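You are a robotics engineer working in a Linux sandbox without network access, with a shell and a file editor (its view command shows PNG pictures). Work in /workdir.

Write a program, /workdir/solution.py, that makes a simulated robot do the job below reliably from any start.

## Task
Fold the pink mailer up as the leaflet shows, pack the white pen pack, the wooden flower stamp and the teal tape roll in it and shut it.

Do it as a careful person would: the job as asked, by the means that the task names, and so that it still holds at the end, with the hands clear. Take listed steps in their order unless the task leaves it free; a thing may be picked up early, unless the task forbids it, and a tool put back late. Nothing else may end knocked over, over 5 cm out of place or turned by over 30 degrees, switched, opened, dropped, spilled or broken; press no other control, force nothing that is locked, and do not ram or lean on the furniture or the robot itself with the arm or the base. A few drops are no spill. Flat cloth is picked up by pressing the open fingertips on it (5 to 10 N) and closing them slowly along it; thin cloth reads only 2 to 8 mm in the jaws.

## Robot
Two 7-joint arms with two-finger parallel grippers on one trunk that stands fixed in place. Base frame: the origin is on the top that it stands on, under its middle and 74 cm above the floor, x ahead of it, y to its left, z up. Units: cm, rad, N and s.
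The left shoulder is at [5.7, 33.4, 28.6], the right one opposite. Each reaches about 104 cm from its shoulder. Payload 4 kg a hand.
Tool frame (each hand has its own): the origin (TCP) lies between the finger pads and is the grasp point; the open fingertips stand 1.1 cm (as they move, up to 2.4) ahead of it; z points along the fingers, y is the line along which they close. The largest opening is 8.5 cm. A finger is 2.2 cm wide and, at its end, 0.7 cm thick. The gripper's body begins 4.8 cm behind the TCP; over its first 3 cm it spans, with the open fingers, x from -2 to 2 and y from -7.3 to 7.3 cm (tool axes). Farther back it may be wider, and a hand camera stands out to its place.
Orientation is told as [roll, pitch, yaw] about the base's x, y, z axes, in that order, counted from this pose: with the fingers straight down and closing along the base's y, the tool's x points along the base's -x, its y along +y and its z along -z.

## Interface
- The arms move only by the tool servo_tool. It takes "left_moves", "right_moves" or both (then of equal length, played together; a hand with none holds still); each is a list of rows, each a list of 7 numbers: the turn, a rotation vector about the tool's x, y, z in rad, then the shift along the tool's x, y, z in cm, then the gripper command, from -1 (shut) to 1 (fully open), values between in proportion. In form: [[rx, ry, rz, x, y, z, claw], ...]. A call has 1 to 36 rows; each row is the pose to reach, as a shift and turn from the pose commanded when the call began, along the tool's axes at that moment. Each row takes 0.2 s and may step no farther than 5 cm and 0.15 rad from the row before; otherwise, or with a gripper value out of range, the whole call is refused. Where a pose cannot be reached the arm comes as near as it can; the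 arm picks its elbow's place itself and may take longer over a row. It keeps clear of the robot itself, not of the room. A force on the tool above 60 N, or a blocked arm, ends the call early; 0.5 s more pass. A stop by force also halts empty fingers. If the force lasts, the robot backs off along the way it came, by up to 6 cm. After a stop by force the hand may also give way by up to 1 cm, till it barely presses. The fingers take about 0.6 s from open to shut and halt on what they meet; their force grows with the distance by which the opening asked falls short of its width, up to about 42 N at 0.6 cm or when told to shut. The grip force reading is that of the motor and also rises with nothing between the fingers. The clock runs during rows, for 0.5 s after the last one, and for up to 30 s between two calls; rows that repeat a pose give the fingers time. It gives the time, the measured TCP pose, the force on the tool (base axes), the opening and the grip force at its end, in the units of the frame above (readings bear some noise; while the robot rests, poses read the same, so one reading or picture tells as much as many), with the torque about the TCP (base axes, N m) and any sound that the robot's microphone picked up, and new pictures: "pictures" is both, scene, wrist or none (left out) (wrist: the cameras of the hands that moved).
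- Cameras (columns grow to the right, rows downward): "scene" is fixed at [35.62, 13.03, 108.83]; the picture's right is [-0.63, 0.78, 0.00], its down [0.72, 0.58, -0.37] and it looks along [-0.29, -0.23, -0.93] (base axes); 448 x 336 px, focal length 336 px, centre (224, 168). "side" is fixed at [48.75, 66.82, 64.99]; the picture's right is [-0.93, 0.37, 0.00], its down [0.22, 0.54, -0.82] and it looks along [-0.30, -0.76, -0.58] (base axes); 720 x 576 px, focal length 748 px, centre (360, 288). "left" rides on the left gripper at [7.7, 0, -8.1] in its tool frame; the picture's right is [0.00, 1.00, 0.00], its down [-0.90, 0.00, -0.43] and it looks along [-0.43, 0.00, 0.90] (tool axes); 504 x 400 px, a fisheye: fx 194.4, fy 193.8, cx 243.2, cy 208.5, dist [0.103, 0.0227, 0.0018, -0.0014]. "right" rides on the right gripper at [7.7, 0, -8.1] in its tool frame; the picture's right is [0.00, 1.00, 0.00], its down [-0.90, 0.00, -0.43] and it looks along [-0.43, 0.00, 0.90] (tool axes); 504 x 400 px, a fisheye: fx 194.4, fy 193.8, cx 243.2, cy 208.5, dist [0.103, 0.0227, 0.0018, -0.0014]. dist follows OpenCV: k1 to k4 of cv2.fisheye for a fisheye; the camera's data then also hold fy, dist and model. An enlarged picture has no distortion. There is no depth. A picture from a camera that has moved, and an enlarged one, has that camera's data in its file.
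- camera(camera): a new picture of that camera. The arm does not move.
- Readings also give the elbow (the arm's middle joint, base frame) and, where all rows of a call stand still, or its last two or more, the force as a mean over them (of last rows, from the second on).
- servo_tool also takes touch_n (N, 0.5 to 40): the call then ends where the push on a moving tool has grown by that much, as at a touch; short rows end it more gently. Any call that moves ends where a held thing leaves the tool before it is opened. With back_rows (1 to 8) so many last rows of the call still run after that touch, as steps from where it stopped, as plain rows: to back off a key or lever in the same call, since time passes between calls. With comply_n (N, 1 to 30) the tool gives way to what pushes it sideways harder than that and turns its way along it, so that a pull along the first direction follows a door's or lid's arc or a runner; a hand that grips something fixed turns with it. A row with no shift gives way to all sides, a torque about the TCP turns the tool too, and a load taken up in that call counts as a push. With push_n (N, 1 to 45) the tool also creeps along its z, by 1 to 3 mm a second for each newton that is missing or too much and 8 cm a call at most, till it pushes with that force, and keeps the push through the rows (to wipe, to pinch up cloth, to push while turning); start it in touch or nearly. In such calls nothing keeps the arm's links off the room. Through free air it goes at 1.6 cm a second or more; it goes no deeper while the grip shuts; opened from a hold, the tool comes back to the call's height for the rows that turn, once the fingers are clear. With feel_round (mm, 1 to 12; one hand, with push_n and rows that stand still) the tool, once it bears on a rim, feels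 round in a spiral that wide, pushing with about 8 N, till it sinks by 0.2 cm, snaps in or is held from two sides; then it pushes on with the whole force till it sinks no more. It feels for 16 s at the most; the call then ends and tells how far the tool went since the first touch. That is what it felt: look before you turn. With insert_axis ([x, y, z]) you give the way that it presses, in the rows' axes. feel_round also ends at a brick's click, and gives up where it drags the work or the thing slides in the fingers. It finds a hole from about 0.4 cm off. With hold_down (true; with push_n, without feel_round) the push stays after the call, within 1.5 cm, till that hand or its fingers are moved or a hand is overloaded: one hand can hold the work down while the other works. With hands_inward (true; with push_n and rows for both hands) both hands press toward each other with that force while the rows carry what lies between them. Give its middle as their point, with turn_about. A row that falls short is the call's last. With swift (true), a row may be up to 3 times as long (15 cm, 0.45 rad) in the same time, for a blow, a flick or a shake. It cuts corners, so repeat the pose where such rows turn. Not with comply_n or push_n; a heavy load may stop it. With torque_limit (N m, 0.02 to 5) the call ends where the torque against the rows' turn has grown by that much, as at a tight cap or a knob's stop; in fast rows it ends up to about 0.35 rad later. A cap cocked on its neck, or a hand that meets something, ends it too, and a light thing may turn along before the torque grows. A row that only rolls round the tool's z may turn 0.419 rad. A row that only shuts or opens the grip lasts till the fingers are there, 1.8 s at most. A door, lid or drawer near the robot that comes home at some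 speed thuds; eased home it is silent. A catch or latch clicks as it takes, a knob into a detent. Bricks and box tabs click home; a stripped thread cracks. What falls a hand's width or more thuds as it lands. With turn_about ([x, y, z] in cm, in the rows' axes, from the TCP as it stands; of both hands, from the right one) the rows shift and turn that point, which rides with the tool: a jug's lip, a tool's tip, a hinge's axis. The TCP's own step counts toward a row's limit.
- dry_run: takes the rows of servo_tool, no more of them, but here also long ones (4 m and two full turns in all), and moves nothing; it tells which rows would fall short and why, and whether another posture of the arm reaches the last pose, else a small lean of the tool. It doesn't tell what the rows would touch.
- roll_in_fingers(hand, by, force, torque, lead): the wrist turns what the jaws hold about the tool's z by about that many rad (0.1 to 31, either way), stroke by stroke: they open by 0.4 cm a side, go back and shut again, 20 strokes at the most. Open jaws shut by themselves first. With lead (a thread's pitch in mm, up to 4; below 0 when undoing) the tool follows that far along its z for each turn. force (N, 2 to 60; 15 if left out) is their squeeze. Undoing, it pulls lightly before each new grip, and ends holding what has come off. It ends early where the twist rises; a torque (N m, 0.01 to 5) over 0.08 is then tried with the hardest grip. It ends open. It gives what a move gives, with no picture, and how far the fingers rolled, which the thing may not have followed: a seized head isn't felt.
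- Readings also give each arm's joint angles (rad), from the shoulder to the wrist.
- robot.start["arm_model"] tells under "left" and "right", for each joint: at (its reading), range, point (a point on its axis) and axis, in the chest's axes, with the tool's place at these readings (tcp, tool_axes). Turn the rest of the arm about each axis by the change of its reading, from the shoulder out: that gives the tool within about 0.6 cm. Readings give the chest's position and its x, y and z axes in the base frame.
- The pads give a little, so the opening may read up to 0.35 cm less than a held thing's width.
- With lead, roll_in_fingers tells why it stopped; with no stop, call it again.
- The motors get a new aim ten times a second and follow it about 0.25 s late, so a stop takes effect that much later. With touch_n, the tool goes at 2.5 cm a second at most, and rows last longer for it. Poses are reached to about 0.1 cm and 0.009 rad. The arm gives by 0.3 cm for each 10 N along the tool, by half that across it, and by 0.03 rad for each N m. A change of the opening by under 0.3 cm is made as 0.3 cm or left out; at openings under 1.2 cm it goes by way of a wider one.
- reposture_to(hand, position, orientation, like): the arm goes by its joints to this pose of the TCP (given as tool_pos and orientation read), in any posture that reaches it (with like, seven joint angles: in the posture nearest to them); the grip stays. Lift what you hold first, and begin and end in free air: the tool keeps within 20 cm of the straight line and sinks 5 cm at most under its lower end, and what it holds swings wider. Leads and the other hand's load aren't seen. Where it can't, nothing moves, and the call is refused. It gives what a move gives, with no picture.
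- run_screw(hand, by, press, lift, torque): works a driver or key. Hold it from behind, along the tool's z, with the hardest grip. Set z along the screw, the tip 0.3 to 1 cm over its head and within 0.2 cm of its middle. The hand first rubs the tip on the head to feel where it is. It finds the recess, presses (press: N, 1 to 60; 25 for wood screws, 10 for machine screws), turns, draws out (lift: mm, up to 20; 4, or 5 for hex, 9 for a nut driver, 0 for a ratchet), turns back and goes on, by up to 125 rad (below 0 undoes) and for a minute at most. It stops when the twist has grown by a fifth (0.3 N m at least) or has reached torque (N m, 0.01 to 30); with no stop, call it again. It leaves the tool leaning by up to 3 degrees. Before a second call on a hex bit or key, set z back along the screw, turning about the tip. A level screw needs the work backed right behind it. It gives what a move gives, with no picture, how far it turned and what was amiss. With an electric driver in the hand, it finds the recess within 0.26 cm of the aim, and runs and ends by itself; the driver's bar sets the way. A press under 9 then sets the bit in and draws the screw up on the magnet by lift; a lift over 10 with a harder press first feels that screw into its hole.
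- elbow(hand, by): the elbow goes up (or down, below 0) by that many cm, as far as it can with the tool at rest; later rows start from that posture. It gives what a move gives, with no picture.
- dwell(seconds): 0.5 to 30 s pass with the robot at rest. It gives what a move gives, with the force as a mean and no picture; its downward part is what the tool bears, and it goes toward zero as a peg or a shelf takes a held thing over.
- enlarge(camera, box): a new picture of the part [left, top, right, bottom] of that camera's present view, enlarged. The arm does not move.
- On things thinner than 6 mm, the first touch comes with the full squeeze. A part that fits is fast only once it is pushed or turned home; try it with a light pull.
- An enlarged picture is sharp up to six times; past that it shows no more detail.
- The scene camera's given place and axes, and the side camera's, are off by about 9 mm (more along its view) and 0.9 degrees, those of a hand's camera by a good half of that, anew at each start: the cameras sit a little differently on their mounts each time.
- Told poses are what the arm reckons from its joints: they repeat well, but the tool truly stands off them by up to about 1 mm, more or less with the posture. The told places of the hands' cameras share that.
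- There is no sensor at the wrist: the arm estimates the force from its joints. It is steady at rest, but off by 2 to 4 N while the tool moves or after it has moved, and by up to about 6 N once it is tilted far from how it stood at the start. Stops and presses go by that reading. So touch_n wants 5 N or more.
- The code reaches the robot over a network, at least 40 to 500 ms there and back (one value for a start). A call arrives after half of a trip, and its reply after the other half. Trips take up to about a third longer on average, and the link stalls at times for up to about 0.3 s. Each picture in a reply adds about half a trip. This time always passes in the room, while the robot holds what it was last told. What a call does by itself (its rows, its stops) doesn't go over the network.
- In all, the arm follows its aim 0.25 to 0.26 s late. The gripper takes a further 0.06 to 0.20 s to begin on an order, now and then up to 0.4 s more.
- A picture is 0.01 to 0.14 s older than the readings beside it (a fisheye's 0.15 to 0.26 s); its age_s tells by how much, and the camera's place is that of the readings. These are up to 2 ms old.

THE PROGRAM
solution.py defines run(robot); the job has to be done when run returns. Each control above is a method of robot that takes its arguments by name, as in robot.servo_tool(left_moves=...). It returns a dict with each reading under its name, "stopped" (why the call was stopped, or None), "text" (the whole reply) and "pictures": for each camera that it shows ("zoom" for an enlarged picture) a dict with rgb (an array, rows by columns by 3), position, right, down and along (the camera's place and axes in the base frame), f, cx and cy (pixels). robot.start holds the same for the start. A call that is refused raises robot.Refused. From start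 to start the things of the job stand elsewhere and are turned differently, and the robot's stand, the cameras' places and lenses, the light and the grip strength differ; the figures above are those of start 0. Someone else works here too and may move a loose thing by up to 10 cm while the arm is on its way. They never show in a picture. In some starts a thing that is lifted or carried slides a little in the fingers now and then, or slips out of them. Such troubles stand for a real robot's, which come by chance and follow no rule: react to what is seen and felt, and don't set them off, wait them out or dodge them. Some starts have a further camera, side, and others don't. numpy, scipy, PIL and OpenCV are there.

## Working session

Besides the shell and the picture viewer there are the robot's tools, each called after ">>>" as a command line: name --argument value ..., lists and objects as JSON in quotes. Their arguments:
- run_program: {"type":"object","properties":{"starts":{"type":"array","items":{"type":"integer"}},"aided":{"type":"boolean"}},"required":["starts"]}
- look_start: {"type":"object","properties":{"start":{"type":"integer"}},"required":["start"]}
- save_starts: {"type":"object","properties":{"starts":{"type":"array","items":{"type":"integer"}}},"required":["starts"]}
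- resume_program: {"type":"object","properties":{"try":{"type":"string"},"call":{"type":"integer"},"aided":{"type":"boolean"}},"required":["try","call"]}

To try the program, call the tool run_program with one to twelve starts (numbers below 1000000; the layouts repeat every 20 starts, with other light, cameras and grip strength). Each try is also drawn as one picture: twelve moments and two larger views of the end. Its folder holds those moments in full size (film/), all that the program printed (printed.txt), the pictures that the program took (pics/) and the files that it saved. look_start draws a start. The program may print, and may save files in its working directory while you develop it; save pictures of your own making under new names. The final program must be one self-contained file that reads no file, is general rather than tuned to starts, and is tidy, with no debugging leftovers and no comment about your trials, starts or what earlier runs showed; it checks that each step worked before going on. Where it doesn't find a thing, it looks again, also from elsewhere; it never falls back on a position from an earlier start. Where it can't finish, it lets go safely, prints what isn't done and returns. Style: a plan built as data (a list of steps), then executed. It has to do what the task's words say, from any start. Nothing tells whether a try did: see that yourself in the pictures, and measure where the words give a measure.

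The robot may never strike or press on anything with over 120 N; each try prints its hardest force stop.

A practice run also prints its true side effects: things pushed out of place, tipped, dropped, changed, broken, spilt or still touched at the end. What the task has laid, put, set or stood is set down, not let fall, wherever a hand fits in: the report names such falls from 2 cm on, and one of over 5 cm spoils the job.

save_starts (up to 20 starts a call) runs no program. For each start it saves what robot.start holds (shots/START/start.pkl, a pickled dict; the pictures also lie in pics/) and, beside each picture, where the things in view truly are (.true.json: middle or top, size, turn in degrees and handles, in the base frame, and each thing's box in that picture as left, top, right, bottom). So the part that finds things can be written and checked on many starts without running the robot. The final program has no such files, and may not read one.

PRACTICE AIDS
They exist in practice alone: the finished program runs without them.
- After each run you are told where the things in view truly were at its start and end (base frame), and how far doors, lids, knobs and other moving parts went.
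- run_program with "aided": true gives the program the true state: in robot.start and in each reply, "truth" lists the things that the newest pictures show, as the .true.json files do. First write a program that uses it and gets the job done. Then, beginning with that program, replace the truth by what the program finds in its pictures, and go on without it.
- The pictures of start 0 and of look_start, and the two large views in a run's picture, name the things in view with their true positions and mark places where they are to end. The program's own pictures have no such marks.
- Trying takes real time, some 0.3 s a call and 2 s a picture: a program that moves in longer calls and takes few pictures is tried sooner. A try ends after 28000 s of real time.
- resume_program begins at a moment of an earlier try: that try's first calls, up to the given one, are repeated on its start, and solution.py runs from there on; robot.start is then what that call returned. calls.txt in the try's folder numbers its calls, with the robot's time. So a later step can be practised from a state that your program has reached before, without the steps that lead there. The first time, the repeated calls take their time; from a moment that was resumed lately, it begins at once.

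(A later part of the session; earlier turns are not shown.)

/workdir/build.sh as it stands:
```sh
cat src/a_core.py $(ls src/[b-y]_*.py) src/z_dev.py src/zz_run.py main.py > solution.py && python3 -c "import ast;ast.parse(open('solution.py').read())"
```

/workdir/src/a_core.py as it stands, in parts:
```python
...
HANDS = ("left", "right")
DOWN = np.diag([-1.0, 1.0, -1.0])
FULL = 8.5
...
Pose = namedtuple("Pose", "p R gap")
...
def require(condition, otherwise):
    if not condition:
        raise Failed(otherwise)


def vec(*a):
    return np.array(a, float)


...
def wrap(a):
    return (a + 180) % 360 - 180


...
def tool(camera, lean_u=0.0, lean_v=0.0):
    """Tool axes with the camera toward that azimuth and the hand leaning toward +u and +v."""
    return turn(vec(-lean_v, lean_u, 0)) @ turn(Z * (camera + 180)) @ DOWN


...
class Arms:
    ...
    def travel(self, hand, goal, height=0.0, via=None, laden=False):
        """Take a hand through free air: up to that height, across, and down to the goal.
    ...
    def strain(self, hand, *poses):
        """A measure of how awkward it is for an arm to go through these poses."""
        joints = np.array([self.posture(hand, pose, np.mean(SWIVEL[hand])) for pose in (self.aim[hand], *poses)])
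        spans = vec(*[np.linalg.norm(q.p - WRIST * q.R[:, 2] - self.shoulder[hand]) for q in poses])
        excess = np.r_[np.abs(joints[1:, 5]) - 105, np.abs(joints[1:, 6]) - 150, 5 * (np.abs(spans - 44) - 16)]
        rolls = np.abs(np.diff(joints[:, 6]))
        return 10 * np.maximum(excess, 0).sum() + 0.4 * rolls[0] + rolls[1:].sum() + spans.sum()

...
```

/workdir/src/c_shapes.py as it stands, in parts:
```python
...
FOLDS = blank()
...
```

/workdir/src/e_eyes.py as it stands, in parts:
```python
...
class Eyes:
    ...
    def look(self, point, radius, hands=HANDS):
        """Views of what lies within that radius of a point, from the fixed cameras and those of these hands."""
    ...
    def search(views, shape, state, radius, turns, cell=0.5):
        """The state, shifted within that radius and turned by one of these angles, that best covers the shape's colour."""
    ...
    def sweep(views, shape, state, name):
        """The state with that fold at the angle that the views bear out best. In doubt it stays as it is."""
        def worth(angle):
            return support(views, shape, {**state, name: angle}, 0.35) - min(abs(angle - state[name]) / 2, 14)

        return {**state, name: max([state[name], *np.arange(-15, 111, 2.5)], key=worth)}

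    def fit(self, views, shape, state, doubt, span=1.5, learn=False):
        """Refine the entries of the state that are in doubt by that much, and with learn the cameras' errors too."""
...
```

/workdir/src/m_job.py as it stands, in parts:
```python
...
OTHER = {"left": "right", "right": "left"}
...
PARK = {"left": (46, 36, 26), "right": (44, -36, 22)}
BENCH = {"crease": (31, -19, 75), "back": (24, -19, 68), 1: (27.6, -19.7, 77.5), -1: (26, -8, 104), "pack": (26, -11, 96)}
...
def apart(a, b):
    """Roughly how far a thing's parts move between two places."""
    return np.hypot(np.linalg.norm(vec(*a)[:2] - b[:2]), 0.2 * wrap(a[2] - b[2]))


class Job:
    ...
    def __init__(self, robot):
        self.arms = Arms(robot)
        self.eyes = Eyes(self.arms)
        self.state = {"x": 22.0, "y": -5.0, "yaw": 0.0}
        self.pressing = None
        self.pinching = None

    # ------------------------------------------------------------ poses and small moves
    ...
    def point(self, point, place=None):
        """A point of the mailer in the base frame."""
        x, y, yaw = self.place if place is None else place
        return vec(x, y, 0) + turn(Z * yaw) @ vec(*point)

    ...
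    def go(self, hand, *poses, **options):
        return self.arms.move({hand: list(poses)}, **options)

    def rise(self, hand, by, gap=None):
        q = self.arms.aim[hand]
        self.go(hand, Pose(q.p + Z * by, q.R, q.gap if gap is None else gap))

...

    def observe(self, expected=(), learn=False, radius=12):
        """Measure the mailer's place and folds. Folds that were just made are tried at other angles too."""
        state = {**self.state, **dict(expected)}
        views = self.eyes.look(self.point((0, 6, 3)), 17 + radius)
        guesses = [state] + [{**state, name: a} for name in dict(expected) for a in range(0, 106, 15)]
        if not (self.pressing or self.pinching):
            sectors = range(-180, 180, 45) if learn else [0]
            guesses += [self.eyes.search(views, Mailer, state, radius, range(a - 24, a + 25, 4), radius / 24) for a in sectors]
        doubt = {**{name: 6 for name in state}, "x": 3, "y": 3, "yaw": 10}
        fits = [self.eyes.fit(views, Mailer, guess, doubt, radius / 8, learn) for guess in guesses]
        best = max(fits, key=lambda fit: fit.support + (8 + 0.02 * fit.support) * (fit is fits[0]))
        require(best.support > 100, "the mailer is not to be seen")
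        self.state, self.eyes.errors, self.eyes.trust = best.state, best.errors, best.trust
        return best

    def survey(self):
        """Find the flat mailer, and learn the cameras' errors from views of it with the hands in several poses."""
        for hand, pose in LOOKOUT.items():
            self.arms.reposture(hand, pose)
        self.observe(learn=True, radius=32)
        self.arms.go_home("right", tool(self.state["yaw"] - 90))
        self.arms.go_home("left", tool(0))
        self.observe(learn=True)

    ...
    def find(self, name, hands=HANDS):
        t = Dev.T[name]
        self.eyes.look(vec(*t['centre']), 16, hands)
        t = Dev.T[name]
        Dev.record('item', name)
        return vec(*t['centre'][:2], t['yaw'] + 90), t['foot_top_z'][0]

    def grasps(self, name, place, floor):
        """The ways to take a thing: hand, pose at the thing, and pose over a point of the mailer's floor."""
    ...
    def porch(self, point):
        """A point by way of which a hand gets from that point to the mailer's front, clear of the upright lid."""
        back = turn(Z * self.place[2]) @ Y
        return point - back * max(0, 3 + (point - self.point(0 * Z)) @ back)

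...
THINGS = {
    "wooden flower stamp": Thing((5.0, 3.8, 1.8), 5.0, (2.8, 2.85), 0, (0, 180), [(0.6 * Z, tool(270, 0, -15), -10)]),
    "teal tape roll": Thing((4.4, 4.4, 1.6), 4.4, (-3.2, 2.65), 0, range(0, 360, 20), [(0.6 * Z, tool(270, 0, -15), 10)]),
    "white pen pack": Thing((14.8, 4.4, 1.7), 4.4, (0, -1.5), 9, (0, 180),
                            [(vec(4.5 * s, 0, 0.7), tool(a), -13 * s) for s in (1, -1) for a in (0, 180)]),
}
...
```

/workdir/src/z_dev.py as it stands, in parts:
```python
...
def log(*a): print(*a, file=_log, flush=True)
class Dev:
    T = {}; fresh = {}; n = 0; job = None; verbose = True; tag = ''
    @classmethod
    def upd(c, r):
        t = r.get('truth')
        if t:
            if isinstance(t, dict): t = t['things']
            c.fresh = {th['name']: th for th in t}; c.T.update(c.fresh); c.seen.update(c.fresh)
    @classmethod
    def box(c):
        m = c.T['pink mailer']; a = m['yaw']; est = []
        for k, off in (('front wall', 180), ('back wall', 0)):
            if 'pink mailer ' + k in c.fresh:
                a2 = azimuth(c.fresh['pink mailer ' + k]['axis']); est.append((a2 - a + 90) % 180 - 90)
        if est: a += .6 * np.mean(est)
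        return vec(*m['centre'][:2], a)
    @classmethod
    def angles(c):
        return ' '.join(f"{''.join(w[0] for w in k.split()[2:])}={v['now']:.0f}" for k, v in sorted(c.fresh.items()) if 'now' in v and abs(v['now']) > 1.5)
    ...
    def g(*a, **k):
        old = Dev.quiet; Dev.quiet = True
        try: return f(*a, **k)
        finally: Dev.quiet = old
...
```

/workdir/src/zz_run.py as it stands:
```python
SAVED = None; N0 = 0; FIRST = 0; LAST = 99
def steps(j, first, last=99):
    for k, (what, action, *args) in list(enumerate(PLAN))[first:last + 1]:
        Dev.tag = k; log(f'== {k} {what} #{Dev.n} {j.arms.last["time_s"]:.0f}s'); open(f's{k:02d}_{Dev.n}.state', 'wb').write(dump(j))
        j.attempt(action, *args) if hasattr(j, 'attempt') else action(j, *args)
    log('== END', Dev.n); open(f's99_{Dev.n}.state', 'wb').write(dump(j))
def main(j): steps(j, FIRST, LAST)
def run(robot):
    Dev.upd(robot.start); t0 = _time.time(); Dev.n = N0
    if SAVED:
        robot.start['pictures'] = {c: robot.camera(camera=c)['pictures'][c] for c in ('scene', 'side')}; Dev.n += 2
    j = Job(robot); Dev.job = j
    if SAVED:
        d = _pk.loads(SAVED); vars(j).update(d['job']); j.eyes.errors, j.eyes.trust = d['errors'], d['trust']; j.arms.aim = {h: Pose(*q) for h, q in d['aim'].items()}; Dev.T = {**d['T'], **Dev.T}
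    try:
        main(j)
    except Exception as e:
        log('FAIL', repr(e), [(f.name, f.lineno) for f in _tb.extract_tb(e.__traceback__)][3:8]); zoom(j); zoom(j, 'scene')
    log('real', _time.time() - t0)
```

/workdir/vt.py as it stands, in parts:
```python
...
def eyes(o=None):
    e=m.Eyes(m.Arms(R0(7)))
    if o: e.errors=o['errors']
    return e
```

View /workdir/v/m.png

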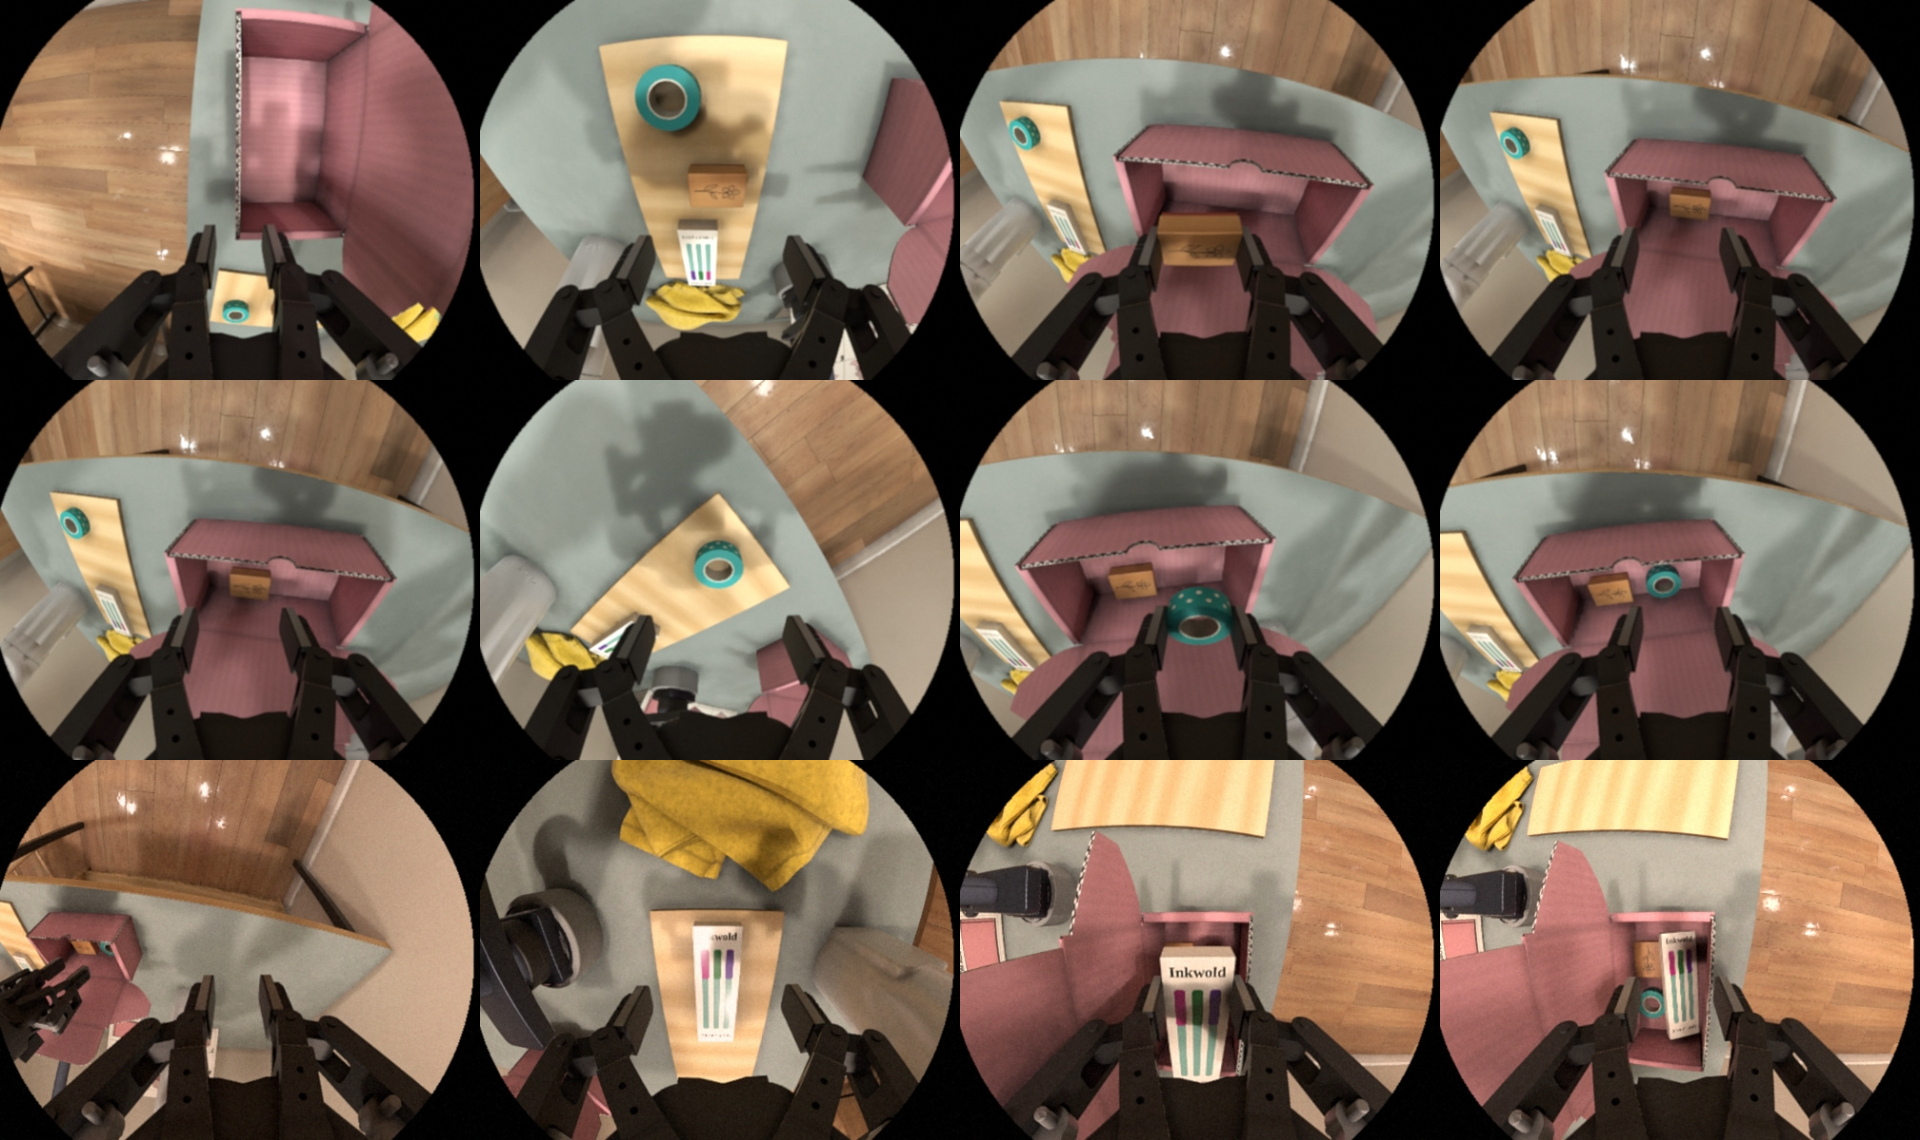

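```bash
cd /workdir && python3 - <<'E'
p='src/m_job.py'; s=open(p).read()
a=s.index('    def observe(self'); b=s.index('    def survey(self)')
s=s[:a]+'''    def observe(self, expected=(), learn=False, radius=12):
        """Measure the mailer's place, which may be off by that radius, and then the folds that are not locked."""
        state, doubt = {**self.state, **dict(expected)}, {"x": 3, "y": 3, "yaw": 10}
        views = self.eyes.look(self.point((0, 6, 3)), 17 + radius)
        guesses = [state]
        if not (self.pressing or self.pinching):
            for a in range(-180, 180, 45) if radius > 20 else [0]:
                guesses += self.eyes.search(views, Mailer, state, radius, range(a - 24, a + 25, 4), radius / 24)
        best = max((self.eyes.fit(views, Mailer, g, doubt, radius / 8, learn) for g in guesses), key=lambda f: f.support)
        loose = [name for name in FOLDS if name in state and name not in self.locked]
        if loose:
            state = best.state
            for name in loose:
                if name in (*dict(expected), "back", "lid"):
                    state = self.eyes.sweep(views, Mailer, state, name)
            best = self.eyes.fit(views, Mailer, state, {**doubt, **dict.fromkeys(loose, 4)}, 0.6)
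        require(best.support > 150, "the mailer is not to be seen")
        self.state, self.eyes.errors, self.eyes.trust = best.state, best.errors, best.trust
        return best

'''+s[b:]
s=s.replace('''        self.pressing = None
        self.pinching = None
''','''        self.locked = set()
        self.pressing = None
        self.pinching = None
''',1)
open(p,'w').write(s)
p='src/z_dev.py'; s=open(p).read()
s=s.replace('''            c.fresh = {th['name']: th for th in t}; c.T.update(c.fresh)''','''            c.fresh = {th['name']: th for th in t}; c.watch(r); c.T.update(c.fresh)''')
s=s.replace('''    @classmethod
    def box(c):''','''    held = {}
    @classmethod
    def watch(c, r):
        if 'left_tool_pos' not in r: r = c.job.arms.last if c.job else None
        for k in ('white pen pack', 'wooden flower stamp', 'teal tape roll', 'order board', 'yellow t-shirt', 'pink mailer'):
            if r is None or k not in c.fresh or k not in c.T: continue
            t = c.fresh[k]; p = vec(*t['centre']); d = p - c.T[k]['centre']; short = k.split()[-2]
            h = min(HANDS, key=lambda h: np.linalg.norm(p - r[h + '_tool_pos'])); far = np.linalg.norm(p - r[h + '_tool_pos'])
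            if k == 'pink mailer':
                if np.linalg.norm(d) > 1.5 and not (c.job.pinching or c.job.pressing): log(f'EVENT #{c.n} {short} moved {d} hand {far:.0f} off')
            elif far < 7 and 3.5 < r[h + '_gripper_width'] < 5.3 and r[h + '_grip_force'] > 8:
                loc = (p - r[h + '_tool_pos']) @ Rotation.from_euler('xyz', r[h + '_orientation']).as_matrix() @ DOWN
                if k in c.held and np.linalg.norm(loc - c.held[k]) > .25: log(f'EVENT #{c.n} {short} slid {loc - c.held[k]} tilt {t["tilt"]}')
                c.held[k] = loc
            else:
                was = c.held.pop(k, None)
                if np.linalg.norm(d) > .5 and not (c.job.pinching and np.linalg.norm(p[:2] - c.T['pink mailer']['centre'][:2]) < 12): log(f'EVENT #{c.n} {short} {"moved" if was is None else "let go"} {d} to z {p[2]:.1f} yaw {wrap(t["yaw"] - c.T[k]["yaw"]):.0f} tilt {t["tilt"]} hand {far:.0f} off')
    @classmethod
    def box(c):''')
open(p,'w').write(s)
E
cat > e5.py <<'E'
def main(j):
    j.survey(); arms=j.arms
    j.state.update(zip(('x','y','yaw'),BENCH['pack']))
    for p,az in (((28,18,24),0),((44,20,24),-30)):
        arms.travel('left',Pose(vec(*p),tool(az),FULL),20)
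        j.eyes.look(vec(30,12,2),34); Dev.record('look')
    for name,thing in THINGS.items():
      try:
        log('--',name)
        place,floor=j.find(name)
        hand, grip, over = min(j.grasps(name, place, floor), key=lambda g: arms.strain(g[0], g[1], g[2](0, 0)))
        arms.travel(OTHER[hand], arms.aim[OTHER[hand]]._replace(p=vec(*PARK[OTHER[hand]])), 14)
        for _ in range(3):
            wide = grip._replace(gap=thing.width + 2)
            arms.travel(hand, wide._replace(p=grip.p + 6 * Z, gap=FULL), 15, j.porch(grip.p))
            p2,floor=j.find(name)
            if apart(p2,place)<.5: break
            place=p2; hand, grip, over = min((g for g in j.grasps(name, place, floor) if g[0]==hand), key=lambda g: arms.strain(g[0], g[1], g[2](0, 0)))
        j.go(hand, wide._replace(p=grip.p + 1.5 * Z), wide); j.go(hand, grip); j.rise(hand,4)
        arms.travel(hand, over(-1, 9, thing.lean), 15, j.porch(grip.p), laden=True)
        j.find(name,[hand])
        arms.travel(hand, grip._replace(p=grip.p+Z), 12, laden=True); j.go(hand,grip); j.go(hand,wide); j.rise(hand,8)
      except Failed as e: log('RETRY',e,arms.last['text'][:300].replace('\n','|')); j.find(name)
E
cp e5.py main.py; sh build.sh
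```

```text
(no output)
```

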